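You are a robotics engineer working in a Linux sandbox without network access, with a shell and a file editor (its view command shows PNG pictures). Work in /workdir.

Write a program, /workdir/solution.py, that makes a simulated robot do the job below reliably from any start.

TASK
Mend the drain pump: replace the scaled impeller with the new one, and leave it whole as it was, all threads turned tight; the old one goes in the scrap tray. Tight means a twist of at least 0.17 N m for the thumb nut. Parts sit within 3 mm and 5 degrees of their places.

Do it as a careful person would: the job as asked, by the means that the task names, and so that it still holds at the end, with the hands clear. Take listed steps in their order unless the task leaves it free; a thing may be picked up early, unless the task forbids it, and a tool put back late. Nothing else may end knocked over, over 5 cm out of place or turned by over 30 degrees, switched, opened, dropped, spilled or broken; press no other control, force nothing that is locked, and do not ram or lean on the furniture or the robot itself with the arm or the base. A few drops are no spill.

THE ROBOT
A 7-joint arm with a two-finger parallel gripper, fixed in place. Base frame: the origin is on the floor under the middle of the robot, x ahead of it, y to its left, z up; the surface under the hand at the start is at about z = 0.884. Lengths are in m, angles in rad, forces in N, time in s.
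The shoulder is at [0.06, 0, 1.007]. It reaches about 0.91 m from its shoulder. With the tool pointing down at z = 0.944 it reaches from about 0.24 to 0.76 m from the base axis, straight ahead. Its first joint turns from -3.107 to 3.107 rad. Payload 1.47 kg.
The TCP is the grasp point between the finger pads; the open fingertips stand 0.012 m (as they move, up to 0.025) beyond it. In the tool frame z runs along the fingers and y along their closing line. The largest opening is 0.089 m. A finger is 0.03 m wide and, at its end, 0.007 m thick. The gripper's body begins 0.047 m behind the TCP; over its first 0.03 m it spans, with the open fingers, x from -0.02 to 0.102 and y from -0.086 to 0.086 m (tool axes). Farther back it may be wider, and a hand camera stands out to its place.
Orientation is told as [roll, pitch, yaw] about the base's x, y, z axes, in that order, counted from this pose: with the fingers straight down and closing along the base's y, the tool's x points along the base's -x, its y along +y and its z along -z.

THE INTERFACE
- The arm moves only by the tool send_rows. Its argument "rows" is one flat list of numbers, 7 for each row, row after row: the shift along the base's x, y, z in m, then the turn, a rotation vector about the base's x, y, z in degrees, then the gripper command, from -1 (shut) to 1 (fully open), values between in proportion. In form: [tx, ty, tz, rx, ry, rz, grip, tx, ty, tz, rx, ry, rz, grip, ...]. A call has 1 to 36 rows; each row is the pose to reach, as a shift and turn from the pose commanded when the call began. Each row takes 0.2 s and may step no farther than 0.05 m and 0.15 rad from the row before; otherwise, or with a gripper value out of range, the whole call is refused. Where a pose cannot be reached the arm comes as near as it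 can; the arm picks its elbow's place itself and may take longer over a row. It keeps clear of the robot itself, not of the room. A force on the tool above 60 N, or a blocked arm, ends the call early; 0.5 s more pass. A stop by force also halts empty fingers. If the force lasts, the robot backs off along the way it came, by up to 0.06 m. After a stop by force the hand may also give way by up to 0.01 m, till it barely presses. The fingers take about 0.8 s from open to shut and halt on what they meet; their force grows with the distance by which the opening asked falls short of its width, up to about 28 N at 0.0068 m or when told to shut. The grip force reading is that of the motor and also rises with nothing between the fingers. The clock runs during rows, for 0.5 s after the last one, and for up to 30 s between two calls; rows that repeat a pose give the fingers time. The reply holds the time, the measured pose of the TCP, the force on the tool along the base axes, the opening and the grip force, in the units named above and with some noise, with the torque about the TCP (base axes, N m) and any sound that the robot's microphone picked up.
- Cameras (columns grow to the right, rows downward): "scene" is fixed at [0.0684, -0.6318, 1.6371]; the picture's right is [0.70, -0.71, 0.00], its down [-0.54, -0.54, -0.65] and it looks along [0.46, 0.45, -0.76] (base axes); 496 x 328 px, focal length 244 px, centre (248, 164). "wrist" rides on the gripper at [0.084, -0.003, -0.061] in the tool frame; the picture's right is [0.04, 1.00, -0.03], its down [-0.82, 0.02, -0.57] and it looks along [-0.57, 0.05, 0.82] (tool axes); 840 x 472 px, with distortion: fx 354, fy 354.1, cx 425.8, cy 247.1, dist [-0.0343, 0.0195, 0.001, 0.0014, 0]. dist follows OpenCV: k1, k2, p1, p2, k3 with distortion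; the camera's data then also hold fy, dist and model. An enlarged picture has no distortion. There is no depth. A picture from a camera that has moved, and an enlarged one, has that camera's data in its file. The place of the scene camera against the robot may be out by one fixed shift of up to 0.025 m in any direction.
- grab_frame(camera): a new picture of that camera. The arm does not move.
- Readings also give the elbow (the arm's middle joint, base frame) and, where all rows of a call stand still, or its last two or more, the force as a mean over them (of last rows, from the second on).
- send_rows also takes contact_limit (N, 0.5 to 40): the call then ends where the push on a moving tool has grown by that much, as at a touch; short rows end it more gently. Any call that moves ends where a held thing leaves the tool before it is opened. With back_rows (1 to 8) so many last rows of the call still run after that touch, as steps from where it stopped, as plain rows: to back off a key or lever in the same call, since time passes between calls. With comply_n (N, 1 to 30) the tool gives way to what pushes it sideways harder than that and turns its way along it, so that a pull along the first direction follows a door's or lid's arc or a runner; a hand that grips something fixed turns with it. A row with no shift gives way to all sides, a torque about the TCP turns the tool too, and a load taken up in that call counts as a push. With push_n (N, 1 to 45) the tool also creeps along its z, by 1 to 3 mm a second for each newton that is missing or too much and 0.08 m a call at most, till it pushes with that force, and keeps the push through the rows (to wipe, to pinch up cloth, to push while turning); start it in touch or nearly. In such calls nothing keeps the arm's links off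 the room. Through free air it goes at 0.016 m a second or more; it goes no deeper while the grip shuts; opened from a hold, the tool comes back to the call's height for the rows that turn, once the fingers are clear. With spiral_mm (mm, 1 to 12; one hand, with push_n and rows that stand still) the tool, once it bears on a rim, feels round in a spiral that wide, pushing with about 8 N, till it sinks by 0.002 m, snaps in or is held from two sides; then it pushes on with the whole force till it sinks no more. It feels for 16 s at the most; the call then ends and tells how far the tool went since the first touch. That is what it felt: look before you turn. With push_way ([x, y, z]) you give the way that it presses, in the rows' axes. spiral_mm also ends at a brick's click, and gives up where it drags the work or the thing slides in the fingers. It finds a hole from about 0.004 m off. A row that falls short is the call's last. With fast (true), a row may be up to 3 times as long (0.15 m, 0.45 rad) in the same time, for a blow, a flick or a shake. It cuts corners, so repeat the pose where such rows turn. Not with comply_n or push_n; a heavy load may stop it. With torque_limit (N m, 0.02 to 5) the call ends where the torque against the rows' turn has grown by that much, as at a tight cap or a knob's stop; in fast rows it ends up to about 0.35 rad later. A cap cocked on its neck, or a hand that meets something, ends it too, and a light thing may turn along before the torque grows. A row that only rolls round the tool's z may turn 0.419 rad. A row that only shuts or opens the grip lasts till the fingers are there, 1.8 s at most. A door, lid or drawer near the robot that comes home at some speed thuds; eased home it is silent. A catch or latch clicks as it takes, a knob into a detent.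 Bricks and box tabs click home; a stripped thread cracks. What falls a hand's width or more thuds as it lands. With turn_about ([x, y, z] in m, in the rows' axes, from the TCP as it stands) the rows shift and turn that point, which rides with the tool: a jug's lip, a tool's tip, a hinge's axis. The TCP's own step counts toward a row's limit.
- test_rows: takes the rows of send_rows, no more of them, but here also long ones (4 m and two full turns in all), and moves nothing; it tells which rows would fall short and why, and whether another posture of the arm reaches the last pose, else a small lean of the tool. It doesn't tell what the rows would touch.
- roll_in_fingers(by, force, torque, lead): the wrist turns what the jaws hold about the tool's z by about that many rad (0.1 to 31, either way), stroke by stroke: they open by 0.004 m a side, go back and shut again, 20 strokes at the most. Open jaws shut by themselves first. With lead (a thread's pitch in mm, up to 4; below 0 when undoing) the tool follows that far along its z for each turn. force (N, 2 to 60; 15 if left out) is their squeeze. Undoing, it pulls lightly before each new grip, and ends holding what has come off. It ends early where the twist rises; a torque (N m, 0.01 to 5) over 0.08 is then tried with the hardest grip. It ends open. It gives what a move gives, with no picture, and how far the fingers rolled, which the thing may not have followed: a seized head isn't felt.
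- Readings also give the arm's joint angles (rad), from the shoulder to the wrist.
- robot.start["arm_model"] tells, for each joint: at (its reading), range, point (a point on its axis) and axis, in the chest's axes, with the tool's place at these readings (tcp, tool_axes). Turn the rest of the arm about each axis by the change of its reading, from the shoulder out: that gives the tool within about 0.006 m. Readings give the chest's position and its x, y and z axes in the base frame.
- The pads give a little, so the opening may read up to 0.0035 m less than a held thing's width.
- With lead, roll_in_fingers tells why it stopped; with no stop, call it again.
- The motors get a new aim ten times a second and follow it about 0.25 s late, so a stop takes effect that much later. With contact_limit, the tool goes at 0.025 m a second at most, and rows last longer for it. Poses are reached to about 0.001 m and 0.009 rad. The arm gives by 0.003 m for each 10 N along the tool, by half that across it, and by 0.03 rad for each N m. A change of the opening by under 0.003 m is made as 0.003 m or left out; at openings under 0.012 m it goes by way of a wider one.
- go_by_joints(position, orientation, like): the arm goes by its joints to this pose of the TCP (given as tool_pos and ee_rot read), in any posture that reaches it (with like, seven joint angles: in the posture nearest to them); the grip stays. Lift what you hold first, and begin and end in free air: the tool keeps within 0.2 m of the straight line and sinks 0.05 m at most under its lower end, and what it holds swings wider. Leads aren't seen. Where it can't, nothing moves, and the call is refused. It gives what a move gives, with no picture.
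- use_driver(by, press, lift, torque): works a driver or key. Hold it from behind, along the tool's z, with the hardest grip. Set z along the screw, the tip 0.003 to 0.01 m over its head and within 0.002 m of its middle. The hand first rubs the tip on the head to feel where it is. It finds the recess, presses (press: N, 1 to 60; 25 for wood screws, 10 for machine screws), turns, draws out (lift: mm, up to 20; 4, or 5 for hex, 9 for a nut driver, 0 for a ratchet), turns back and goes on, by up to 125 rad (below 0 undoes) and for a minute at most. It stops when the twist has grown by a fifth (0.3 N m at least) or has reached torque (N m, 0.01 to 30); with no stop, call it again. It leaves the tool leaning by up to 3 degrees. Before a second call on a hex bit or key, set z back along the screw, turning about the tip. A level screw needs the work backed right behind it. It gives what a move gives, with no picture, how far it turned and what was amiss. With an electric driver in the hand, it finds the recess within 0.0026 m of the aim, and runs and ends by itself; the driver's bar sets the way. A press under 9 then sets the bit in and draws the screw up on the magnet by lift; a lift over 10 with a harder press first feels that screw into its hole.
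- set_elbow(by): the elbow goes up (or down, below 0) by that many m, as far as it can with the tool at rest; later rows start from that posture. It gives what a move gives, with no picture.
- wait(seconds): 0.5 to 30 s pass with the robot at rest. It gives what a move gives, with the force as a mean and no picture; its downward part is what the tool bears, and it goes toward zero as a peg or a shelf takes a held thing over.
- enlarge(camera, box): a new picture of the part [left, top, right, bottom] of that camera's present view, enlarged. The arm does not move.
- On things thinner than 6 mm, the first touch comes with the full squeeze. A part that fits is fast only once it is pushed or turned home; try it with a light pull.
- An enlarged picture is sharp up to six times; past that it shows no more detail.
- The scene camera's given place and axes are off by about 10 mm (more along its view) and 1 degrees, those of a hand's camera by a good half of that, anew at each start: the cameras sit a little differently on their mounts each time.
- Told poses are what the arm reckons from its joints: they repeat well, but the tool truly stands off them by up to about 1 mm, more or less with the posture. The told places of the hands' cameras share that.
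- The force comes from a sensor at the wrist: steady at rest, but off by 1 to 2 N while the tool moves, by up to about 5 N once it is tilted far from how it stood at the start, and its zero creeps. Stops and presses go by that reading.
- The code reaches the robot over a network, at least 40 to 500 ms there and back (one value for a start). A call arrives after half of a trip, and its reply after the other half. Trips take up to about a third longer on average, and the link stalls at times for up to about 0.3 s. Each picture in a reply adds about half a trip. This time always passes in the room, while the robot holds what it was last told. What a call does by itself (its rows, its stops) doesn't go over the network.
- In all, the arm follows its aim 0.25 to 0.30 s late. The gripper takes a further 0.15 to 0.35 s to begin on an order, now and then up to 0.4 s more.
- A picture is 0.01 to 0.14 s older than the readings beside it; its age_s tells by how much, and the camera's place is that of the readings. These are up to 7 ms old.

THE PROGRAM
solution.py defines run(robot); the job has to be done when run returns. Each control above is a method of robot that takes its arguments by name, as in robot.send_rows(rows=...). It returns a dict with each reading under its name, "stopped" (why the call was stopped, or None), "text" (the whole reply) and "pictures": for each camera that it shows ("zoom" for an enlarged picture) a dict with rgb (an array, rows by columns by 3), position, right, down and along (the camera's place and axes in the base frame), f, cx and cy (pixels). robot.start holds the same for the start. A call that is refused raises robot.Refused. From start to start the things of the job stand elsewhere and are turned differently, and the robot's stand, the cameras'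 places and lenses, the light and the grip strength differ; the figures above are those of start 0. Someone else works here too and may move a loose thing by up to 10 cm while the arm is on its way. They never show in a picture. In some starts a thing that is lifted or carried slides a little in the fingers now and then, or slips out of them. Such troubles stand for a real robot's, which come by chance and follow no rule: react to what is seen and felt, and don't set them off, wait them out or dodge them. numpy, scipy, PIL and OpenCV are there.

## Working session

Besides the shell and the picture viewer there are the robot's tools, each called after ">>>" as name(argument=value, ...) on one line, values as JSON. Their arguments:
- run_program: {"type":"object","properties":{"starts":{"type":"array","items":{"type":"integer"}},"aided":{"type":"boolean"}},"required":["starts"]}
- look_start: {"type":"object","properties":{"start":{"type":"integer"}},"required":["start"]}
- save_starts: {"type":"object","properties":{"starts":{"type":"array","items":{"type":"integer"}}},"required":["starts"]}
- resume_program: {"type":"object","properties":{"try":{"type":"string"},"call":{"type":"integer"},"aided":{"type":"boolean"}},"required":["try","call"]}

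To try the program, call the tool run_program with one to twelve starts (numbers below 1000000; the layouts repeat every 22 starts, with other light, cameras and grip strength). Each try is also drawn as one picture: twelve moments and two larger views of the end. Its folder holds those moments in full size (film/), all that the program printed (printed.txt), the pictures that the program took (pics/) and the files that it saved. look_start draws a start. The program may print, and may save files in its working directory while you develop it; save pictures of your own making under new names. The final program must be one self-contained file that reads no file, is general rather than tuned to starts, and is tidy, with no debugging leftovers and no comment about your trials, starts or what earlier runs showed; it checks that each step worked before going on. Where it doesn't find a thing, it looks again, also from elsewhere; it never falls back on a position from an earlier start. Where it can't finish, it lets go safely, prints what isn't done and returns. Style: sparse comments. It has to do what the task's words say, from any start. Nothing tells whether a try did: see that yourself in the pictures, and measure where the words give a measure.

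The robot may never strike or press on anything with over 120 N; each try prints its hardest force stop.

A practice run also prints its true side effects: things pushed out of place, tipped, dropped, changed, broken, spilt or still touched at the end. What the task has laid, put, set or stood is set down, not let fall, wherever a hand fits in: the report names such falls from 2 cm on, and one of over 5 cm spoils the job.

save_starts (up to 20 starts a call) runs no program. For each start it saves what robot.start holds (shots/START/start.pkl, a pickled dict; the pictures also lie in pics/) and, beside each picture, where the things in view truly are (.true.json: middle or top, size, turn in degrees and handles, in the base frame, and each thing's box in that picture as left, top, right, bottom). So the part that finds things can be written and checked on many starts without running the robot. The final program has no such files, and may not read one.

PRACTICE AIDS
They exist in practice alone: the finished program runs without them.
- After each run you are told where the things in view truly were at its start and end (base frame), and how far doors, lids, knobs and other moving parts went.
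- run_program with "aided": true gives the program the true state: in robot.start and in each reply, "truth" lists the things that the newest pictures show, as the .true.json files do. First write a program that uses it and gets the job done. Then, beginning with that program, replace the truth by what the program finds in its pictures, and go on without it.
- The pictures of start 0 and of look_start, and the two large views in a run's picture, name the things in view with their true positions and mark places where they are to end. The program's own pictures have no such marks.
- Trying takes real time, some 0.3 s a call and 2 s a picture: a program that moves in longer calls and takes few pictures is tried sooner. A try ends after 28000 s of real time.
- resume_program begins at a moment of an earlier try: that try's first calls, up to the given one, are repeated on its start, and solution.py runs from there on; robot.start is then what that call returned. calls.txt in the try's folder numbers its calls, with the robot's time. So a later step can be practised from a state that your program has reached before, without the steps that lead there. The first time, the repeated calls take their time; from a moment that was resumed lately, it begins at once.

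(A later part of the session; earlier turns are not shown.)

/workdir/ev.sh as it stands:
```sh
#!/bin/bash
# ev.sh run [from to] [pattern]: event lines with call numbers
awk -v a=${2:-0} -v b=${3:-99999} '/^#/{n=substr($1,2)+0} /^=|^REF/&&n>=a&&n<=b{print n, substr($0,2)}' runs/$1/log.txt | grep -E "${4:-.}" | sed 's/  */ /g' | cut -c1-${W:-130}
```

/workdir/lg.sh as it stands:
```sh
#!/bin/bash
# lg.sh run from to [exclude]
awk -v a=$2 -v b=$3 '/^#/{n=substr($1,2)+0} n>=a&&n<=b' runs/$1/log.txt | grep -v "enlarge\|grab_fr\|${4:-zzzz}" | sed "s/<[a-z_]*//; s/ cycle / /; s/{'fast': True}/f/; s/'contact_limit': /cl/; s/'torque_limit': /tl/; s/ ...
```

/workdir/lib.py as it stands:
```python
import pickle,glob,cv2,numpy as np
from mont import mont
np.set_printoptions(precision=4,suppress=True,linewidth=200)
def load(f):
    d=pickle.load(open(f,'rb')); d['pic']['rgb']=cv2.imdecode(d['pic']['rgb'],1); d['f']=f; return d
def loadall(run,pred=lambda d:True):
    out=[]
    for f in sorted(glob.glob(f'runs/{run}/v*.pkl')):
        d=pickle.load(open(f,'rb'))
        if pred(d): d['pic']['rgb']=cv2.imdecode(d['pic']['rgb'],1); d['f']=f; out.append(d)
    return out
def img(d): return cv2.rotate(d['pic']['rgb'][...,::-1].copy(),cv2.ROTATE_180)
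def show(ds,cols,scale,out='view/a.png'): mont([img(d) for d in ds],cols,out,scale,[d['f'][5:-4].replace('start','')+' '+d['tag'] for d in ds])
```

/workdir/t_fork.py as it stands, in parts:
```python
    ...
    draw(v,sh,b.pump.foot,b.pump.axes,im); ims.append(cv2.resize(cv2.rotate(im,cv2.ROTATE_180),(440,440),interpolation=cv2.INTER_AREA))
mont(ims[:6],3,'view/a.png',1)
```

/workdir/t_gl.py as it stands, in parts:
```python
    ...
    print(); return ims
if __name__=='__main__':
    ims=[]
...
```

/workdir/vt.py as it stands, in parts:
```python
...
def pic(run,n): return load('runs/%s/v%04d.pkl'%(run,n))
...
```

>>> run_program(starts=[51,107,109,113,120,121,122,123])

```text
start 51: the program ran to its end; ended at 1726 s after 903 calls; force stops 0; side effects: none; picture: runs/018_start51/film.png
truly, at the start (base frame, m): new impeller middle [0.635, -0.128, 0.89], turned 12.0 degrees; pump housing middle [0.567, -0.229, 0.955], turned -117.0 degrees; clamp plate middle [0.59, -0.24, 0.968], turned -117.0 degrees; thumb nut middle [0.616, -0.253, 0.976], turned -117.0 degrees; thumb nut middle [0.581, -0.2, 0.977], turned -33.0 degrees; thumb nut middle [0.552, -0.257, 0.976], turned -117.0 degrees; pump scrap top [0.616, -0.431, 0.885], turned -105.0 degrees; rechargeable battery middle [0.62, 0.168, 0.883], turned -87.0 degrees; rechargeable battery middle [0.618, 0.2, 0.883], turned -87.0 degrees; battery tray middle [0.617, 0.216, 0.88], turned -87.0 degrees; rechargeable battery middle [0.616, 0.232, 0.883], turned -87.0 degrees; rechargeable battery middle [0.614, 0.264, 0.883], turned -87.0 degrees; pump motor middle [0.583, -0.237, 0.927], turned -117.0 degrees
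truly, at the end (base frame, m): pump housing middle [0.566, -0.228, 0.955], turned -116.0 degrees; clamp plate middle [0.59, -0.24, 0.968], turned -117.0 degrees; thumb nut middle [0.615, -0.253, 0.976], turned -117.0 degrees; thumb nut middle [0.58, -0.2, 0.976], turned 139.0 degrees; thumb nut middle [0.552, -0.257, 0.976], turned 171.0 degrees; scaled impeller middle [0.614, -0.428, 0.894], turned 150.0 degrees; pump scrap top [0.617, -0.431, 0.885], turned -105.0 degrees; pump motor middle [0.582, -0.237, 0.927], turned -116.0 degrees; pump parts board middle [0.597, -0.218, 0.876], turned -103.0 degrees
truly, parts that move: lantern switch turns from 0 (shut) to 60 (open) degrees: -0 at the start, -0 to -0 on the way, -0 at the end; lantern battery lid turns from 0 (shut) to 85 (open) degrees: -0 at the start, -0 to -0 on the way, -0 at the end
Trying again: the thumb nut is not where it was
The pump is mended.

start 107: the program ran to its end; ended at 1707 s after 1101 calls; force stops 0; side effects: none; picture: runs/018_start107/film.png
truly, at the start (base frame, m): new impeller middle [0.551, -0.441, 0.889], turned -98.0 degrees; pump housing middle [0.403, -0.472, 0.953], turned -120.0 degrees; clamp plate middle [0.425, -0.485, 0.966], turned -120.0 degrees; thumb nut middle [0.45, -0.499, 0.975], turned -170.0 degrees; thumb nut middle [0.419, -0.444, 0.975], turned -78.0 degrees; thumb nut middle [0.387, -0.499, 0.976], turned 58.0 degrees; pump scrap top [0.309, -0.664, 0.884], turned -43.0 degrees
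truly, at the end (base frame, m): pump housing middle [0.403, -0.472, 0.953], turned -121.0 degrees; clamp plate middle [0.426, -0.485, 0.966], turned -121.0 degrees; thumb nut middle [0.45, -0.5, 0.975], turned 116.0 degrees; thumb nut middle [0.42, -0.445, 0.975], turned -94.0 degrees; thumb nut middle [0.387, -0.498, 0.975], turned 31.0 degrees; scaled impeller middle [0.31, -0.66, 0.893], turned 119.0 degrees; pump scrap top [0.31, -0.665, 0.884], turned -43.0 degrees; pump motor middle [0.419, -0.481, 0.926], turned -122.0 degrees; pump parts board middle [0.417, -0.503, 0.875], turned -137.0 degrees
truly, parts that move: lantern battery lid turns from 0 (shut) to 85 (open) degrees: -0 at the start, -0 to -0 on the way, -0 at the end; lantern switch turns from 0 (shut) to 60 (open) degrees: -0 at the start, -0 to -0 on the way, -0 at the end
The pump is mended.

start 109: the program ran to its end; ended at 658 s after 319 calls; force stops 0; side effects: none; picture: runs/018_start109/film.png
truly, at the start (base frame, m): new impeller middle [0.573, -0.27, 0.889], turned 132.0 degrees; pump housing middle [0.488, -0.414, 0.953], turned -121.0 degrees; clamp plate middle [0.51, -0.427, 0.966], turned -121.0 degrees; thumb nut middle [0.534, -0.442, 0.974], turned -121.0 degrees; thumb nut middle [0.504, -0.388, 0.975], turned -163.0 degrees; thumb nut middle [0.472, -0.441, 0.974], turned -121.0 degrees
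truly, at the end (base frame, m): new impeller middle [0.572, -0.27, 0.889], turned 132.0 degrees; pump housing middle [0.287, -0.417, 0.9], turned -159.0 degrees; clamp plate middle [0.219, -0.518, 0.88], turned -163.0 degrees; shaft cap middle [0.501, -0.424, 0.954], turned -119.0 degrees; thumb nut middle [0.41, -0.245, 0.885], turned 130.0 degrees; thumb nut middle [0.448, -0.182, 0.885], turned 104.0 degrees; thumb nut middle [0.352, -0.206, 0.885], turned 137.0 degrees; scaled impeller middle [0.502, -0.424, 0.937], turned -120.0 degrees; pump motor middle [0.501, -0.424, 0.926], turned -119.0 degrees; pump parts board middle [0.527, -0.417, 0.876], turned -121.0 degrees
truly, parts that move: lantern switch turns from 0 (shut) to 60 (open) degrees: -0 at the start, -0 to -0 on the way, -0 at the end; lantern battery lid turns from 0 (shut) to 85 (open) degrees: -0 at the start, -0 to -0 on the way, -0 at the end; battery tester test button slides from 0 (shut) to 3 (open) mm: -0 at the start, -0 to -0 on the way, -0 at the end
Trying again: the hand was stopped on its way (stopped in row 18: the force on the tool changed by as much as was asked; the commanded pose now lies on the row's line, as far along as the tool got)
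Trying again: the hand was stopped on its way (stopped in row 18: the force on the tool changed by as much as was asked; the commanded pose now lies on the row's line, as far along as the tool got)
Trying again: the hand was stopped on its way (stopped in row 18: the force on the tool changed by as much as was asked; the commanded pose now lies on the row's line, as far along as the tool got)
Trying again: the hand was stopped on its way (stopped in row 19: the force on the tool changed by as much as was asked; the commanded pose now lies on the row's line, as far along as the tool got)
Trying again: the fingers have missed the pump housing
Trying again: the fingers have missed the pump housing
Trying again: the fingers have missed the pump housing
Trying again: the fingers have missed the pump housing
Trying again: the fingers have missed the pump housing
Trying again: the fingers have missed the pump housing
Trying again: the fingers have missed the pump housing
Giving up: the fingers have missed the pump housing. Not done: take off the pump housing; take off the shaft cap; put the scaled impeller in the scrap tray; clear the motor of loose parts; fit the new impeller; fit the shaft cap; fit the pump housing; fit the clamp plate; screw on the thumb nut; screw on the thumb nut; screw on the thumb nut; turn the thumb nuts tight; put the pump back in its place.

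start 113: the program ran to its end; ended at 1709 s after 984 calls; force stops 0; side effects: none; picture: runs/018_start113/film.png
truly, at the start (base frame, m): new impeller middle [0.213, 0.554, 0.902], turned 36.0 degrees; pump housing middle [0.34, 0.544, 0.966], turned -53.0 degrees; clamp plate middle [0.36, 0.559, 0.979], turned -53.0 degrees; thumb nut middle [0.383, 0.576, 0.988], turned 92.0 degrees; thumb nut middle [0.321, 0.569, 0.987], turned -53.0 degrees; thumb nut middle [0.358, 0.518, 0.987], turned -53.0 degrees; pump scrap top [0.524, 0.488, 0.896], turned 136.0 degrees
truly, at the end (base frame, m): pump housing middle [0.333, 0.54, 0.966], turned -51.0 degrees; clamp plate middle [0.353, 0.556, 0.979], turned -51.0 degrees; thumb nut middle [0.376, 0.574, 0.987], turned 34.0 degrees; thumb nut middle [0.313, 0.565, 0.987], turned -56.0 degrees; thumb nut middle [0.352, 0.515, 0.987], turned -30.0 degrees; scaled impeller middle [0.521, 0.491, 0.906], turned -126.0 degrees; pump scrap top [0.525, 0.492, 0.896], turned 136.0 degrees; pump motor middle [0.347, 0.551, 0.939], turned -52.0 degrees; pump parts board middle [0.354, 0.58, 0.888], turned -44.0 degrees; scrap tray middle [0.525, 0.492, 0.905], turned 136.0 degrees
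truly, parts that move: lantern switch turns from 0 (shut) to 60 (open) degrees: -0 at the start, -0 to -0 on the way, -0 at the end; lantern battery lid turns from 0 (shut) to 85 (open) degrees: -0 at the start, -0 to -0 on the way, -0 at the end
The pump is mended.

start 120: the program ran to its end; ended at 825 s after 418 calls; force stops 0; side effects: none; picture: runs/018_start120/film.png
truly, at the start (base frame, m): new impeller middle [0.719, 0.155, 0.901], turned -43.0 degrees; pump housing middle [0.597, 0.051, 0.967], turned -81.0 degrees; clamp plate middle [0.622, 0.055, 0.98], turned -81.0 degrees; thumb nut middle [0.652, 0.06, 0.989], turned -103.0 degrees; thumb nut middle [0.591, 0.083, 0.99], turned 29.0 degrees; thumb nut middle [0.601, 0.019, 0.99], turned 24.0 degrees; pump scrap top [0.706, -0.108, 0.895], turned -81.0 degrees
truly, at the end (base frame, m): new impeller middle [0.617, 0.055, 0.951], turned 106.0 degrees; pump housing middle [0.365, 0.048, 0.912], turned -81.0 degrees; clamp plate middle [0.572, 0.215, 0.9], turned 52.0 degrees; shaft cap middle [0.699, -0.029, 0.898], turned -137.0 degrees; thumb nut middle [0.451, -0.053, 0.896], turned -129.0 degrees; thumb nut middle [0.428, 0.165, 0.896], turned 65.0 degrees; thumb nut middle [0.574, -0.091, 0.905], turned 151.0 degrees; scaled impeller middle [0.703, -0.104, 0.905], turned 179.0 degrees; pump scrap top [0.707, -0.108, 0.895], turned -81.0 degrees; pump motor middle [0.617, 0.055, 0.939], turned -80.0 degrees; pump parts board middle [0.634, 0.07, 0.887], turned -84.0 degrees
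truly, parts that move: lantern switch turns from 0 (shut) to 60 (open) degrees: -0 at the start, -0 to -0 on the way, -0 at the end; lantern battery lid turns from 0 (shut) to 85 (open) degrees: -0 at the start, -0 to -0 on the way, -0 at the end
Trying again: the pump housing has left the fingers
Trying again: the shaft cap is not where it was
Trying again: the shaft cap is not on its shaft
Trying again: the fingers have missed the shaft cap
Trying again: the fingers have missed the shaft cap
Trying again: the fingers have missed the shaft cap
Trying again: the fingers have missed the shaft cap
Trying again: the fingers have missed the shaft cap
Giving up: the fingers have missed the shaft cap. Not done: fit the shaft cap; fit the pump housing; fit the clamp plate; screw on the thumb nut; screw on the thumb nut; screw on the thumb nut; turn the thumb nuts tight; put the pump back in its place.

start 121: the program ran to its end; ended at 1826 s after 952 calls; force stops 0; side effects: none; picture: runs/018_start121/film.png
truly, at the start (base frame, m): new impeller middle [0.536, -0.157, 0.89], turned -101.0 degrees; pump housing middle [0.636, -0.167, 0.955], turned -80.0 degrees; clamp plate middle [0.661, -0.162, 0.969], turned -80.0 degrees; thumb nut middle [0.69, -0.157, 0.978], turned -33.0 degrees; thumb nut middle [0.63, -0.135, 0.977], turned -80.0 degrees; thumb nut middle [0.642, -0.198, 0.977], turned -80.0 degrees; pump scrap top [0.671, -0.344, 0.885], turned 6.0 degrees
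truly, at the end (base frame, m): pump housing middle [0.636, -0.166, 0.955], turned -79.0 degrees; clamp plate middle [0.661, -0.162, 0.969], turned -80.0 degrees; thumb nut middle [0.69, -0.157, 0.977], turned 66.0 degrees; thumb nut middle [0.63, -0.135, 0.977], turned -144.0 degrees; thumb nut middle [0.641, -0.198, 0.977], turned -167.0 degrees; scaled impeller middle [0.669, -0.34, 0.894], turned 159.0 degrees; pump scrap top [0.672, -0.344, 0.885], turned 6.0 degrees; pump motor middle [0.654, -0.163, 0.928], turned -80.0 degrees; pump parts board middle [0.644, -0.152, 0.877], turned -95.0 degrees
truly, parts that move: peg drawer slides from 0 (shut) to 400 (open) mm: 42.3 at the start, 42.3 to 42.3 on the way, 42.3 at the end; battery drawer slides from 0 (shut) to 400 (open) mm: 0 at the start, 0 to 0 on the way, 0 at the end; lantern switch turns from 0 (shut) to 60 (open) degrees: -0 at the start, -0 to -0 on the way, -0 at the end; lantern battery lid turns from 0 (shut) to 85 (open) degrees: -0 at the start, -0 to -0 on the way, -0 at the end
Trying again: the shaft cap has shifted in the fingers
Trying again: the hand was stopped on its way (stopped in row 4: the held thing left the tool; the commanded pose is now the measured one)
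The pump is mended.

start 122: the program ran to its end; ended at 2201 s after 1013 calls; force stops 0; side effects: none; picture: runs/018_start122/film.png
truly, at the start (base frame, m): new impeller middle [0.653, -0.315, 0.899], turned 32.0 degrees; pump housing middle [0.515, -0.389, 0.964], turned -140.0 degrees; clamp plate middle [0.532, -0.408, 0.977], turned -140.0 degrees; thumb nut middle [0.551, -0.43, 0.985], turned -140.0 degrees; thumb nut middle [0.539, -0.368, 0.986], turned -148.0 degrees; thumb nut middle [0.491, -0.409, 0.986], turned -178.0 degrees; pump scrap top [0.436, -0.55, 0.894], turned 45.0 degrees
truly, at the end (base frame, m): pump housing middle [0.516, -0.388, 0.964], turned -139.0 degrees; clamp plate middle [0.532, -0.408, 0.977], turned -140.0 degrees; thumb nut middle [0.55, -0.43, 0.985], turned -49.0 degrees; thumb nut middle [0.539, -0.368, 0.985], turned 3.0 degrees; thumb nut middle [0.491, -0.409, 0.985], turned -10.0 degrees; scaled impeller middle [0.438, -0.547, 0.903], turned 132.0 degrees; pump scrap top [0.438, -0.552, 0.894], turned 44.0 degrees; pump motor middle [0.527, -0.402, 0.936], turned -140.0 degrees; pump parts board middle [0.531, -0.383, 0.885], turned -136.0 degrees; scrap tray middle [0.438, -0.552, 0.902], turned 44.0 degrees
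truly, parts that move: lantern battery lid turns from 0 (shut) to 85 (open) degrees: -0 at the start, -0 to -0 on the way, -0 at the end; lantern switch turns from 0 (shut) to 60 (open) degrees: -0 at the start, -0 to -0 on the way, -0 at the end
Trying again: the hand was stopped on its way (stopped in row 13: the held thing left the tool; the commanded pose is now the measured one)
The pump is mended.

start 123: the program ran to its end; ended at 2126 s after 1128 calls; force stops 0; side effects: none; picture: runs/018_start123/film.png
truly, at the start (base frame, m): new impeller middle [0.451, -0.28, 0.894], turned 90.0 degrees; pump housing middle [0.439, -0.429, 0.961], turned -131.0 degrees; clamp plate middle [0.459, -0.446, 0.974], turned -131.0 degrees; thumb nut middle [0.482, -0.466, 0.983], turned 97.0 degrees; thumb nut middle [0.461, -0.404, 0.984], turned -5.0 degrees; thumb nut middle [0.418, -0.454, 0.983], turned -131.0 degrees; pump scrap top [0.342, -0.602, 0.888], turned -136.0 degrees
truly, at the end (base frame, m): pump housing middle [0.44, -0.429, 0.96], turned -131.0 degrees; clamp plate middle [0.46, -0.447, 0.974], turned -131.0 degrees; thumb nut middle [0.482, -0.466, 0.983], turned 29.0 degrees; thumb nut middle [0.461, -0.404, 0.983], turned -19.0 degrees; thumb nut middle [0.418, -0.453, 0.983], turned 85.0 degrees; scaled impeller middle [0.345, -0.598, 0.898], turned 123.0 degrees; pump scrap top [0.344, -0.603, 0.888], turned -136.0 degrees; pump motor middle [0.454, -0.441, 0.932], turned -131.0 degrees; pump parts board middle [0.458, -0.418, 0.88], turned -135.0 degrees
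truly, parts that move: lantern battery lid turns from 0 (shut) to 85 (open) degrees: -0 at the start, -0 to -0 on the way, -0 at the end; lantern switch turns from 0 (shut) to 60 (open) degrees: -0 at the start, -0 to -0 on the way, -0 at the end
Trying again: it found no way there; nothing moved
Trying again: it found no way there; nothing moved
Trying again: it found no way there; nothing moved
Trying again: it found no way there; nothing moved
Trying again: the hand was stopped on its way (stopped in row 4: the held thing left the tool; the commanded pose is now the measured one)
Trying again: the fingers do not get round the thumb nut
Trying again: the fingers do not get round the thumb nut
The pump is mended.
```

```bash
cd /workdir; W=125 ./ev.sh 018_start109 0 260 "TROUBLE|CROSS|STEP|GRASP|HOLD pump|CONFIRM pump|GLIMPSE pump" | sed -n '/STEP remove pump/,$p' | head -24; echo; W=125 ./ev.sh 018_start120 0 385 "TROUBLE|CROSS|STEP|GRASP|HOLD|INSERT|RELEASE" | sed -n '/STEP remove pump/,$p' | head -40
```

```text
253 STEP remove pump housing

189 STEP remove pump housing
199 TROUBLE the pump housing has left the fingers
213 CROSS pump hous 0.35 [615.8 53.5 939.0] y9.4 t0.0 at [-1 0 74] no truth
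221 HOLD pump hous 0.55 [0.4 0.1 44.9] y-59.7 t179.3
225 RELEASE pump hous from seat [-233.2 -3.7 -54.9] push 2.9
229 STEP remove shaft cap
241 HOLD shaft cap 0.65 [-0.4 -0.1 2.8] y-59.9 t178.9
245 RELEASE shaft cap from seat [-151.2 -174.3 -76.4] push 2.2
249 STEP scrap scaled impeller
260 HOLD scaled im 0.60 [0.3 0.0 14.6] y-60.1 t177.8
266 RELEASE scaled im from seat [ 86.1 -158.9 -46.5] push 1.9
272 STEP clear_motor 
275 STEP refit new impeller
278 GRASP [0. 0. 0.0135] roll -2.50 [0. 0.] w 12.7 gap 22.7 cost -0.05 room 23.2
287 HOLD new impel 0.74 [0.4 -0.0 14.0] y156.3 t178.2
290 HOLD new impel 0.68 [0.6 0.0 13.9] y156.3 t177.9
296 INSERTED new impel [ 0.2 0.3 -1.5]
298 RELEASE new impel from seat [ 0.4 0.3 -1.5] push 3.0
302 STEP refit shaft cap
306 GRASP [0. 0. 0.0025] roll 2.50 [0. 0.] w 12.7 gap 22.7 cost -0.05 room 22.4
315 HOLD shaft cap 0.67 [0.8 -0.0 0.9] y-62.0 t156.9
319 RELEASE shaft cap from seat [-191.4 183.8 -70.7] push 2.3
323 GRASP [0. 0. 0.0025] roll -2.50 [0. 0.] w 12.7 gap 22.7 cost -0.05 room 25.4
326 TROUBLE the shaft cap is not where it was
334 CROSS shaft cap 0.78 [425.6 236.9 883.1] y-0.0 t0.0 at [-159 211 -3] no truth
334 GRASP [0. 0. 0.0025] roll 2.50 [0. 0.] w 12.7 gap 22.7 cost -0.05 room 22.9
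343 HOLD shaft cap 0.67 [-0.2 0.1 2.6] y-110.1 t179.0
346 HOLD shaft cap 0.64 [-0.4 0.3 2.7] y-110.1 t179.3
352 INSERTED shaft cap [ 1.1 -0.5 5.4]
354 RELEASE shaft cap from seat [ 1.2 -0.5 5.3] push 6.5
361 TROUBLE the shaft cap is not on its shaft
369 TROUBLE the fingers have missed the shaft cap
378 TROUBLE the fingers have missed the shaft cap
```

```bash
cd /workdir && W=125 ./ev.sh 018_start109 253 290 | head -24; ./lg.sh 018_start109 262 276 | grep -v "^=" | cut -c1-110; ./lg.sh 018_start120 345 361 | cut -c1-110; for r in runs/018*; do echo $r $(./ev.sh ${r#runs/} 0 2000 "INSERTED" | sed 's/.*INSERTED \(...\).*\[/\1[/' | tr -s ' \n' ' '); done; cat > t_x2.py <<'E'
from vt import *
def P(r,*ns): return [pic(r,n) for n in ns]
def sq(ds,cols=4,size=330):
    ims=[]
    for d in ds:
        im=img(d); k=size/im.shape[0]; im=cv2.resize(im,None,fx=k,fy=k,interpolation=cv2.INTER_AREA); cv2.putText(im,d['f'][5:-4].replace('start','')+' '+d['tag'],(3,12),0,0.4,(0,0,255),1); ims.append(im)
    rows=[[]]
    for im in ims:
        if sum(i.shape[1] for i in rows[-1])+im.shape[1]>cols*size+20: rows.append([])
        rows[-1].append(im)
    rows=[np.hstack(r) for r in rows]; w=max(r.shape[1] for r in rows)
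    cv2.imwrite('view/a.png',np.vstack([np.pad(r,((0,0),(0,w-r.shape[1]),(0,0))) for r in rows]))
def rng_(r,a,b): return [d for d in (pic(r,int(f[-8:-4])) for f in sorted(glob.glob(f'runs/{r}/v*.pkl')) if a<=int(f[-8:-4])<=b)]
if __name__=='__main__':
    ds=[]
    for a in sys.argv[1:]:
        r,lo,hi=a.split(':'); ds+=rng_(r,int(lo),int(hi))
    sq(ds[:12])
E
python t_x2.py 018_start109:253:266 018_start120:346:368
```

```text
253 CONFIRM clamp pla True 0.58 [217.0 -511.0 872.5] y-73.1 t0.0 floor -7.9
253 STEP remove pump housing
258 PUMP True 0.31 [-1.9 -0.6 0.0] y0.9 t0.0
261 TROUBLE the fingers have missed the pump housing
266 PUMP True 0.32 [-1.9 -0.5 0.0] y0.8 t0.0
269 TROUBLE the fingers have missed the pump housing
274 PUMP True 0.31 [-1.8 -0.6 0.0] y0.9 t0.0
277 TROUBLE the fingers have missed the pump housing
282 PUMP True 0.31 [-1.9 -0.5 0.0] y0.9 t0.0
285 TROUBLE the fingers have missed the pump housing
290 PUMP True 0.32 [-2.0 -0.4 0.0] y0.8 t0.0
#262 t562 let_go p 501.2 -423.8 994.9 y1.57 F 0.2 -0.4 -0.2 Tz -0.02 o 0.0 g22
#263 t565 get_to f p 329.5 -257.6 1169.7 y-0.37 M -0.4 -0.2 -0.3 Tz -0.01 o 88.8 g0
#265 t568 get_to f p 501.1 -423.9 999.6 y1.57 M 0.3 -0.7 -0.2 Tz -0.01 o 35.2 g0
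#267 t570 take_off p 500.9 -424.0 990.0 y1.57 M 0.0 -0.4 -0.2 Tz -0.01 o 35.2 g0
#268 t572 lower {cl3.0} p 501.5 -423.5 967.3 y1.57 F 0.2 -0.3 -0.4 Tz 0.00 o 35.2 g0
#269 t574 grip p 501.5 -423.6 967.3 y1.58 M -0.0 -0.4 0.0 Tz -0.01 o 0.0 g20
#270 t575 let_go p 501.5 -423.4 994.3 y1.58 F 0.2 -0.5 -0.7 Tz -0.02 o 0.0 g21
#271 t579 get_to f p 330.4 -257.7 1169.2 y-0.37 M -0.4 -0.1 -0.2 Tz -0.02 o 88.8 g0
#273 t582 get_to f p 501.5 -423.9 999.6 y1.58 M 0.2 -0.6 -0.3 Tz -0.02 o 35.2 g0
#275 t584 take_off p 501.6 -423.9 990.2 y1.58 M 0.3 -0.3 -0.1 Tz -0.01 o 35.2 g0
#276 t586 lower {cl3.0} p 501.5 -423.8 967.4 y1.58 F -0.2 -0.6 0.0 Tz -0.01 o 35.2 g0
#345 t711 get_to {cl8} p 617.0 54.9 984.4 y2.26 M 0.0 0.1 0.3 Tz -0.02 o 13.3 g28
=HOLD shaft cap 0.64 [-0.4 0.3 2.7] y-110.1 t179.3
=PUMP True 0.65 [1.7 -0.7 0.0] y0.5 t0.0
#347 t713 line_up p 617.4 53.3 974.8 y2.26 M 0.2 -0.0 0.2 Tz -0.02 o 13.3 g28
#348 t714 line_up p 617.2 54.7 975.2 y2.26 M 0.3 -0.1 0.5 Tz -0.01 o 13.3 g28
#349 t716 line_up p 616.1 54.5 974.9 y2.26 M 0.2 -0.2 0.5 Tz -0.02 o 13.3 g28
#350 t717 line_up p 617.4 53.5 975.1 y2.26 M -0.0 -0.1 0.2 Tz -0.02 o 13.3 g28
=LINED [ 0.4 -0.7 0.3]
#351 t718 lower {cl2.0} p 617.9 53.6 970.7 y2.26 F -0.1 0.0 0.8 Tz -0.02 o 13.3 g28 STOP4
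#352 t720 lower p 618.1 53.7 970.7 y2.26 M 0.2 -0.1 2.3 Tz -0.02 o 13.3 g28
=INSERTED shaft cap [ 1.1 -0.5 5.4]
#353 t721 press p 618.2 53.6 970.6 y2.26 M -1.3 -0.0 6.9 Tz -0.01 o 13.3 g28
#354 t723 refit p 618.3 53.7 970.6 y2.26 M -0.9 0.0 6.7 Tz -0.02 o 13.3 g28
=RELEASE shaft cap from seat [ 1.2 -0.5 5.3] push 6.5
#355 t724 press p 617.8 53.6 970.6 y2.26 M -0.4 0.0 3.0 Tz -0.01 o 13.3 g28
#356 t725 press p 617.7 53.6 970.7 y2.26 M 0.2 0.1 1.3 Tz -0.02 o 13.3 g28
#357 t727 grip p 617.5 53.6 971.8 y2.26 M 0.3 0.1 0.5 Tz -0.01 o 22.2 g0
#358 t728 release p 617.4 53.6 1006.8 y2.26 F 0.1 0.2 0.4 Tz -0.03 o 22.2 g0
#359 t730 grip p 617.4 53.6 1006.7 y2.26 M 0.1 0.2 0.2 Tz -0.02 o 2.7 g0
#360 t731 snap_home p 616.3 54.7 986.1 y2.26 M 0.3 -0.1 0.3 Tz -0.03 o 2.7 g0
#361 t733 lower {cl2.0} p 616.5 54.6 972.6 y2.26 F -0.1 -0.1 0.1 Tz -0.02 o 2.7 g0
=TROUBLE the shaft cap is not on its shaft
runs/018_start107 new[ 0.4 -0.1 -1. ] sha[-0.4 0.4 0.2] pum[-0.4 -0. -0.8] cla[ 0.2 -0.5 -0.5] thu[0.3 0. 3.3] thu[-0.3 -0.2 4. ] thu[ 0. -0.5 2.8]
runs/018_start109
runs/018_start113 new[-0. -0.5 -0.8] sha[-0.5 0.2 0.3] pum[ 0.3 0.5 -0.7] cla[-0.1 0.7 0.6] thu[ 0.7 -0.3 2.7] thu[-0.3 -0.4 3.7] thu[-0.4 -0.6 3.6]
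runs/018_start120 new[ 0.2 0.3 -1.5] sha[ 1.1 -0.5 5.4]
runs/018_start121 new[ 0.5 -0.1 -0. ] sha[0.4 0.6 0. ] pum[0.2 0.1 0.3] cla[ 0.3 -0.3 0.2] thu[ 0. -0.1 4.3] thu[-0.4 -0.3 4.2] thu[ 0.3 -0.1 4.2]
runs/018_start122 new[ 0.3 -0.3 0.5] sha[-0.1 -0.1 2.3] pum[ 0.9 -0.2 0.7] cla[-0.2 -0.8 0.6] thu[0. 1.2 5.3] thu[-0.1 0.2 5.2] thu[-0.9 -0.3 4.8]
runs/018_start123 new[ 0.6 -0.5 -0.2] sha[0.2 0.2 4.6] pum[0.1 0.6 0.1] cla[-0.5 -0.1 -0.3] thu[ 0.2 -0.4 2.9] thu[0.2 0.1 3.5] thu[-0.3 0.6 3.8]
runs/018_start51 new[ 0.3 -0.1 0.3] sha[0.4 0.3 0.7] pum[0.3 0.1 1.1] cla[-0. -0.3 0.9] thu[ 0.5 -0. 4.4] thu[-0.4 0.2 4.1] thu[-0. 0. 4.5]
```

View /workdir/view/a.png

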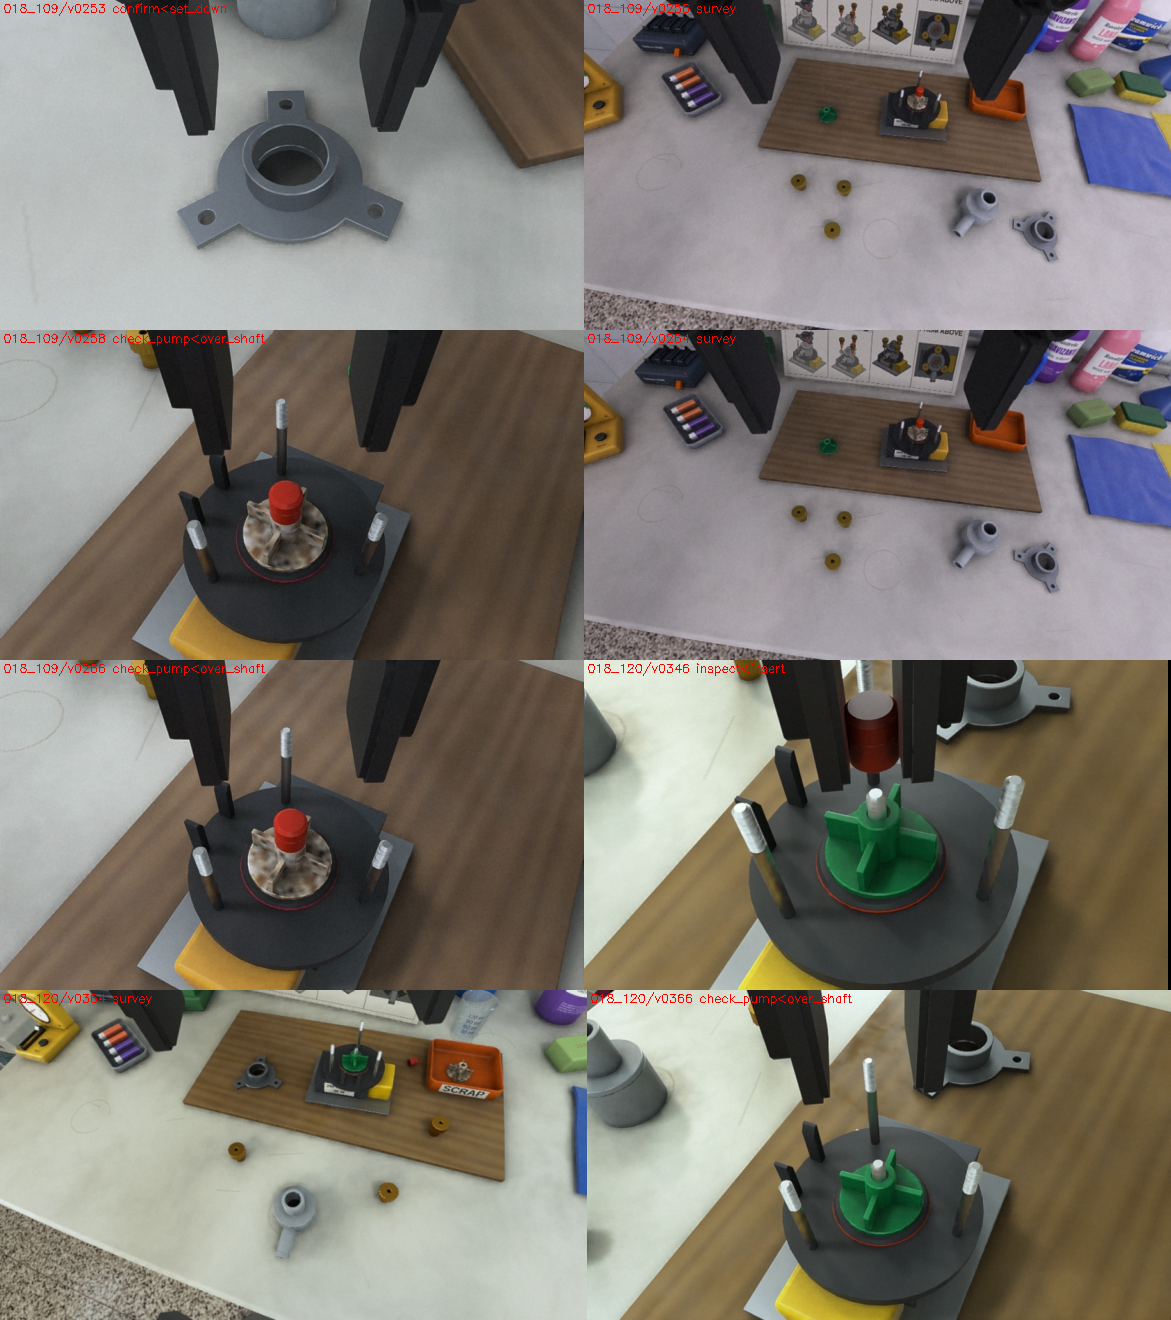

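```bash
cd /workdir && n=$(./ev.sh 018_start109 0 260 "STEP remove clamp" | cut -d' ' -f1); ./lg.sh 018_start109 $((n+6)) $((n+22)) | cut -c1-100; for r in 122 123; do n=$(./ev.sh 018_start$r 0 2000 "INSERTED shaft" | cut -d' ' -f1); ./lg.sh 018_start$r $((n-2)) $((n+3)) | cut -c1-100; done; n=$(./ev.sh 018_start109 0 260 "STEP remove clamp" | cut -d' ' -f1); python t_x2.py 018_start109:$((n+4)):252
```

```text
#209 t449 get_to f p 504.2 -423.0 999.6 y1.56 M 0.2 -0.6 -0.4 Tz 0.00 o 44.0 g0
=PUMP True 0.52 [0.1 0.5 0.0] y0.2 t0.0
#211 t451 take_off p 503.5 -422.8 983.2 y1.57 M 0.2 -0.2 -0.4 Tz -0.01 o 44.0 g0
#212 t453 lower {cl3.0} p 503.9 -422.9 964.5 y1.57 F 0.0 -0.3 -0.3 Tz -0.01 o 44.0 g0
#213 t455 grip p 503.8 -423.1 964.5 y1.57 M -0.0 -0.3 -0.2 Tz -0.01 o 34.8 g28
#214 t458 draw_off p 503.5 -423.1 973.1 y1.57 M -0.1 -0.1 -1.5 Tz -0.01 o 34.8 g28
#215 t460 lift_clear p 503.8 -423.2 1003.7 y1.57 M -0.0 -0.4 -1.4 Tz -0.01 o 34.8 g28
=HOLD clamp pla 0.53 [-0.1 -0.2 6.7] y-59.5 t179.7
=PUMP True 0.44 [0.1 0.5 0.0] y0.1 t0.0
#217 t464 get_to f p 245.4 -455.0 992.7 y0.91 M -0.1 -0.5 -1.7 Tz -0.01 o 34.8 g28
#218 t469 get_to {cl8} p 245.7 -455.5 922.3 y0.91 F 0.1 -0.2 0.2 Tz -0.01 o 34.8 g28 STOP18
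=TROUBLE the hand was stopped on its way (STOP18
#219 t472 get_to f p 221.0 -523.1 992.1 y0.82 M -0.1 -0.4 -1.5 Tz -0.01 o 34.8 g28
#220 t476 get_to {cl8} p 221.3 -524.3 922.2 y0.82 F 0.0 0.0 0.3 Tz -0.02 o 34.8 g28 STOP18
=TROUBLE the hand was stopped on its way (STOP18
#221 t479 get_to f p 205.1 -399.5 992.6 y0.86 M -0.1 -0.4 -1.4 Tz -0.01 o 34.8 g28
#222 t483 get_to {cl8} p 205.6 -401.3 922.3 y0.87 F 0.2 0.1 0.1 Tz -0.01 o 34.8 g28 STOP18
=TROUBLE the hand was stopped on its way (STOP18
#223 t486 get_to f p 293.4 -434.4 992.6 y1.01 M 0.0 -0.4 -1.5 Tz 0.00 o 34.8 g28
#224 t491 get_to {cl8} p 293.5 -434.8 915.5 y1.01 F 0.0 -0.5 -1.3 Tz -0.01 o 34.8 g27 STOP19
=TROUBLE the hand was stopped on its way (STOP19
#352 t880 line_up p 521.2 -399.4 969.9 y1.32 M -0.8 -1.1 -0.5 Tz -0.01 o 12.8 g28
=LINED [ 0.2 -0.1 -0.3]
#353 t882 lower {cl2.0} p 520.9 -399.4 963.0 y1.32 F -1.0 -1.2 0.1 Tz 0.00 o 12.8 g28 STOP6
#354 t884 lower p 521.1 -399.5 963.0 y1.32 M -1.0 -1.0 1.4 Tz -0.01 o 12.8 g28
=INSERTED shaft cap [-0.1 -0.1 2.3]
#355 t886 press p 521.2 -399.7 963.0 y1.32 M -1.7 -0.3 6.0 Tz 0.00 o 12.8 g28
#356 t888 refit p 521.4 -399.8 963.0 y1.32 M -1.2 -0.7 5.8 Tz 0.00 o 12.8 g28
=RELEASE shaft cap from seat [ 0.2 -0.5 2.3] push 6.3
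#357 t890 press p 521.3 -399.5 963.0 y1.32 M -1.1 -1.9 2.2 Tz 0.00 o 12.8 g28
#309 t692 line_up p 454.1 -442.7 967.1 y1.39 M -0.9 -0.2 -0.1 Tz 0.01 o 13.6 g28
=LINED [-0.1 -0.6 0.1]
#310 t694 lower {cl2.0} p 454.6 -442.2 963.3 y1.39 F -0.8 -0.4 0.0 Tz 0.01 o 13.6 g28 STOP4
#311 t695 lower p 454.3 -441.9 961.9 y1.39 M -1.3 0.3 0.9 Tz 0.01 o 13.6 g28
=INSERTED shaft cap [0.2 0.2 4.6]
#312 t697 press p 454.1 -442.0 958.8 y1.39 M -0.8 -0.5 0.1 Tz 0.01 o 13.6 g28
#313 t698 press p 454.2 -442.1 958.3 y1.39 M -1.5 1.2 4.5 Tz 0.02 o 13.6 g28
#314 t700 press p 454.2 -442.1 958.2 y1.39 M -2.4 2.4 7.5 Tz 0.02 o 13.6 g28
```

View /workdir/view/a.png

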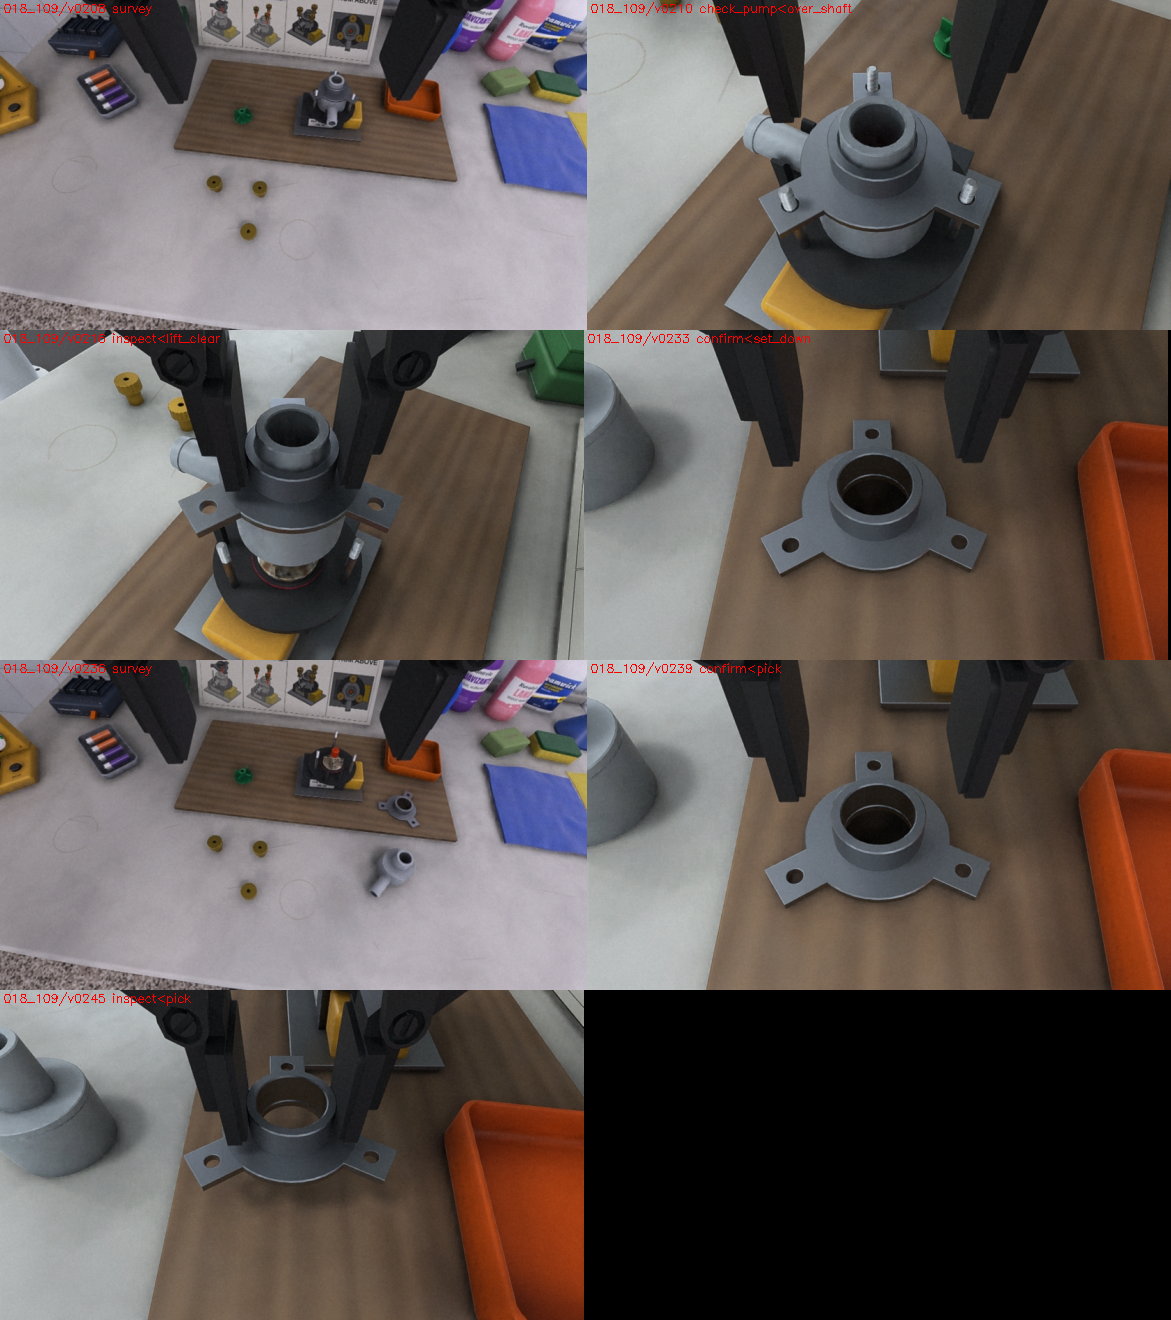

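```bash
cd /workdir && for r in runs/018* runs/016*; do for p in clamp pump; do n=$(./ev.sh ${r#runs/} 0 2000 "STEP remove $p" | head -1| cut -d' ' -f1); [ -n "$n" ] && echo -n "${r#runs/} $p" $(./lg.sh ${r#runs/} $n $((n+12)) | grep -E "take_off|grip|draw_off|lift_clear" | sed 's/.* [MF] \([-0-9. ]*\) Tz.* g[0-9]*/(\1)/') "| "; done; echo; done; ./lg.sh 018_start109 224 228 | cut -c1-120; ./ev.sh 018_start109 0 210 WRENCH; grep -h -o "heard: .*" runs/018*/log.txt | sort | uniq -c
```

```text
018_start107 clamp (-0.2 0.2 -0.2) (-0.3 0.0 0.1) (-0.3 0.0 -0.7) (-0.5 0.1 -0.7) | 018_start107 pump (-0.1 0.0 -0.1) (-0.4 0.0 0.2) (-0.5 0.1 -0.9) (-0.4 0.2 -0.6) | 
018_start109 clamp (0.2 -0.2 -0.4) (-0.0 -0.3 -0.2) (-0.1 -0.1 -1.5) | 018_start109 pump (-0.0 -0.6 -0.4) (-0.1 -0.1 -0.3) | 
018_start113 clamp (-0.2 -0.1 -0.6) (-0.2 -0.5 -0.3) (-0.3 -0.4 -2.1) (-0.2 -0.5 -2.0) | 018_start113 pump (-0.0 -0.2 -0.8) (-0.1 -0.6 -0.5) (-0.1 -0.4 -1.1) (-0.0 -0.6 -1.0) | 
018_start120 clamp (0.4 -0.1 -0.1) (0.0 -0.2 0.3) (0.3 0.1 -1.0) (0.1 -0.2 -1.1) | 018_start120 pump (0.3 -0.1 0.3) (0.5 -0.4 0.5) (0.1 -0.3 -1.1) (0.0 -0.1 0.3) stopped in row 8: the held thing left the tool; the commanded pose is | 
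018_start121 clamp (-0.4 -0.7 0.0) (-0.2 -0.8 0.1) (-0.5 -0.7 -0.7) (-0.5 -0.8 -0.7) | 018_start121 pump (-0.1 -0.7 -0.0) (0.2 -0.6 0.2) (-0.1 -0.7 -0.5) (-0.1 -0.6 -0.6) | 
018_start122 clamp (-0.4 -1.0 -0.6) (-0.5 -0.8 -0.3) (-0.7 -0.8 -1.0) (-0.7 -0.8 -1.0) | 018_start122 pump (-0.5 -1.1 -0.5) (-0.7 -0.9 -0.3) (-0.8 -0.9 -0.8) (-0.6 -1.1 -0.5) | 
018_start123 clamp (-0.4 -0.2 0.1) (-0.6 -0.1 0.6) (-0.6 -0.1 -0.7) (-0.8 -0.2 -1.1) | 018_start123 pump (-0.7 -0.6 0.1) (-0.5 -0.3 0.6) (-0.8 -0.5 -0.3) (-0.5 -0.3 -0.2) | 
018_start51 clamp (-0.0 -0.6 -0.5) (-0.1 -0.6 0.0) (-0.1 -0.4 -2.6) (-0.1 -0.6 -2.3) | 018_start51 pump (-0.1 -0.4 -0.5) (-0.1 -0.3 -0.0) (-0.1 -0.4 -1.1) (-0.3 -0.4 -0.9) | 

016_start52 clamp (0.2 -0.3 0.1) (0.2 -0.2 0.5) (0.3 -0.3 -1.2) (0.1 -0.2 0.2) | 016_start52 pump (0.4 -0.2 0.2) (0.1 -0.2 0.5) (0.1 -0.2 -0.2) (0.3 -0.1 -0.1) | 
016_start53 clamp (-0.1 -0.4 -0.3) (-0.3 -0.3 -0.1) (-0.2 -0.5 -1.4) (-0.3 -0.5 -1.2) | 016_start53 pump (0.0 -0.7 -0.1) (0.2 -0.7 -0.1) (0.2 -0.7 -1.1) (0.1 -0.7 -1.0) | 

016_start56 clamp (1.0 -0.3 -0.9) (0.7 0.2 -0.5) (1.0 -0.1 -2.2) (0.8 -0.1 -2.1) | 016_start56 pump (0.9 -0.2 -0.7) (0.8 -0.2 -0.2) (0.9 -0.2 -1.1) (1.0 0.1 -1.2) | 

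016_start59 clamp (0.4 0.2 -0.3) (0.1 0.2 -0.1) (0.3 -0.1 -1.3) (0.1 0.4 -1.1) | 016_start59 pump (0.5 0.5 -0.3) (0.2 -0.1 -0.0) (0.4 0.2 -0.5) (0.2 0.4 -0.8) | 

#224 t491 get_to {cl8} p 293.5 -434.8 915.5 y1.01 F 0.0 -0.5 -1.3 Tz -0.01 o 34.8 g27 STOP19
=TROUBLE the hand was stopped on its way (STOP19
#225 t494 get_to f p 385.2 -518.7 992.8 y1.08 M -0.0 -0.5 -1.3 Tz -0.01 o 34.8 g28
#226 t499 get_to {cl8} p 384.9 -519.7 901.5 y1.08 M -0.2 -0.4 -1.2 Tz 0.00 o 34.8 g28
#227 t501 lower {cl2.0} p 385.9 -519.0 887.1 y1.08 F 0.0 -0.5 0.0 Tz 0.00 o 34.8 g28 STOP10
#228 t502 lower p 385.8 -519.1 887.1 y1.08 M -0.1 -0.3 1.0 Tz 0.00 o 34.8 g27
=RELEASE clamp pla from seat [-117.5 -96.3 -77.5] push 2.2
42 WRENCH 0 1 5 3 1 2
103 WRENCH 1 1 2 1 2 -1
157 WRENCH 2 1 1 1 2 2
      7 heard: pop
      6 heard: snap
      1 heard: thud stopped in row 13: the held thing left the tool; the commanded pose is now the measured one
```

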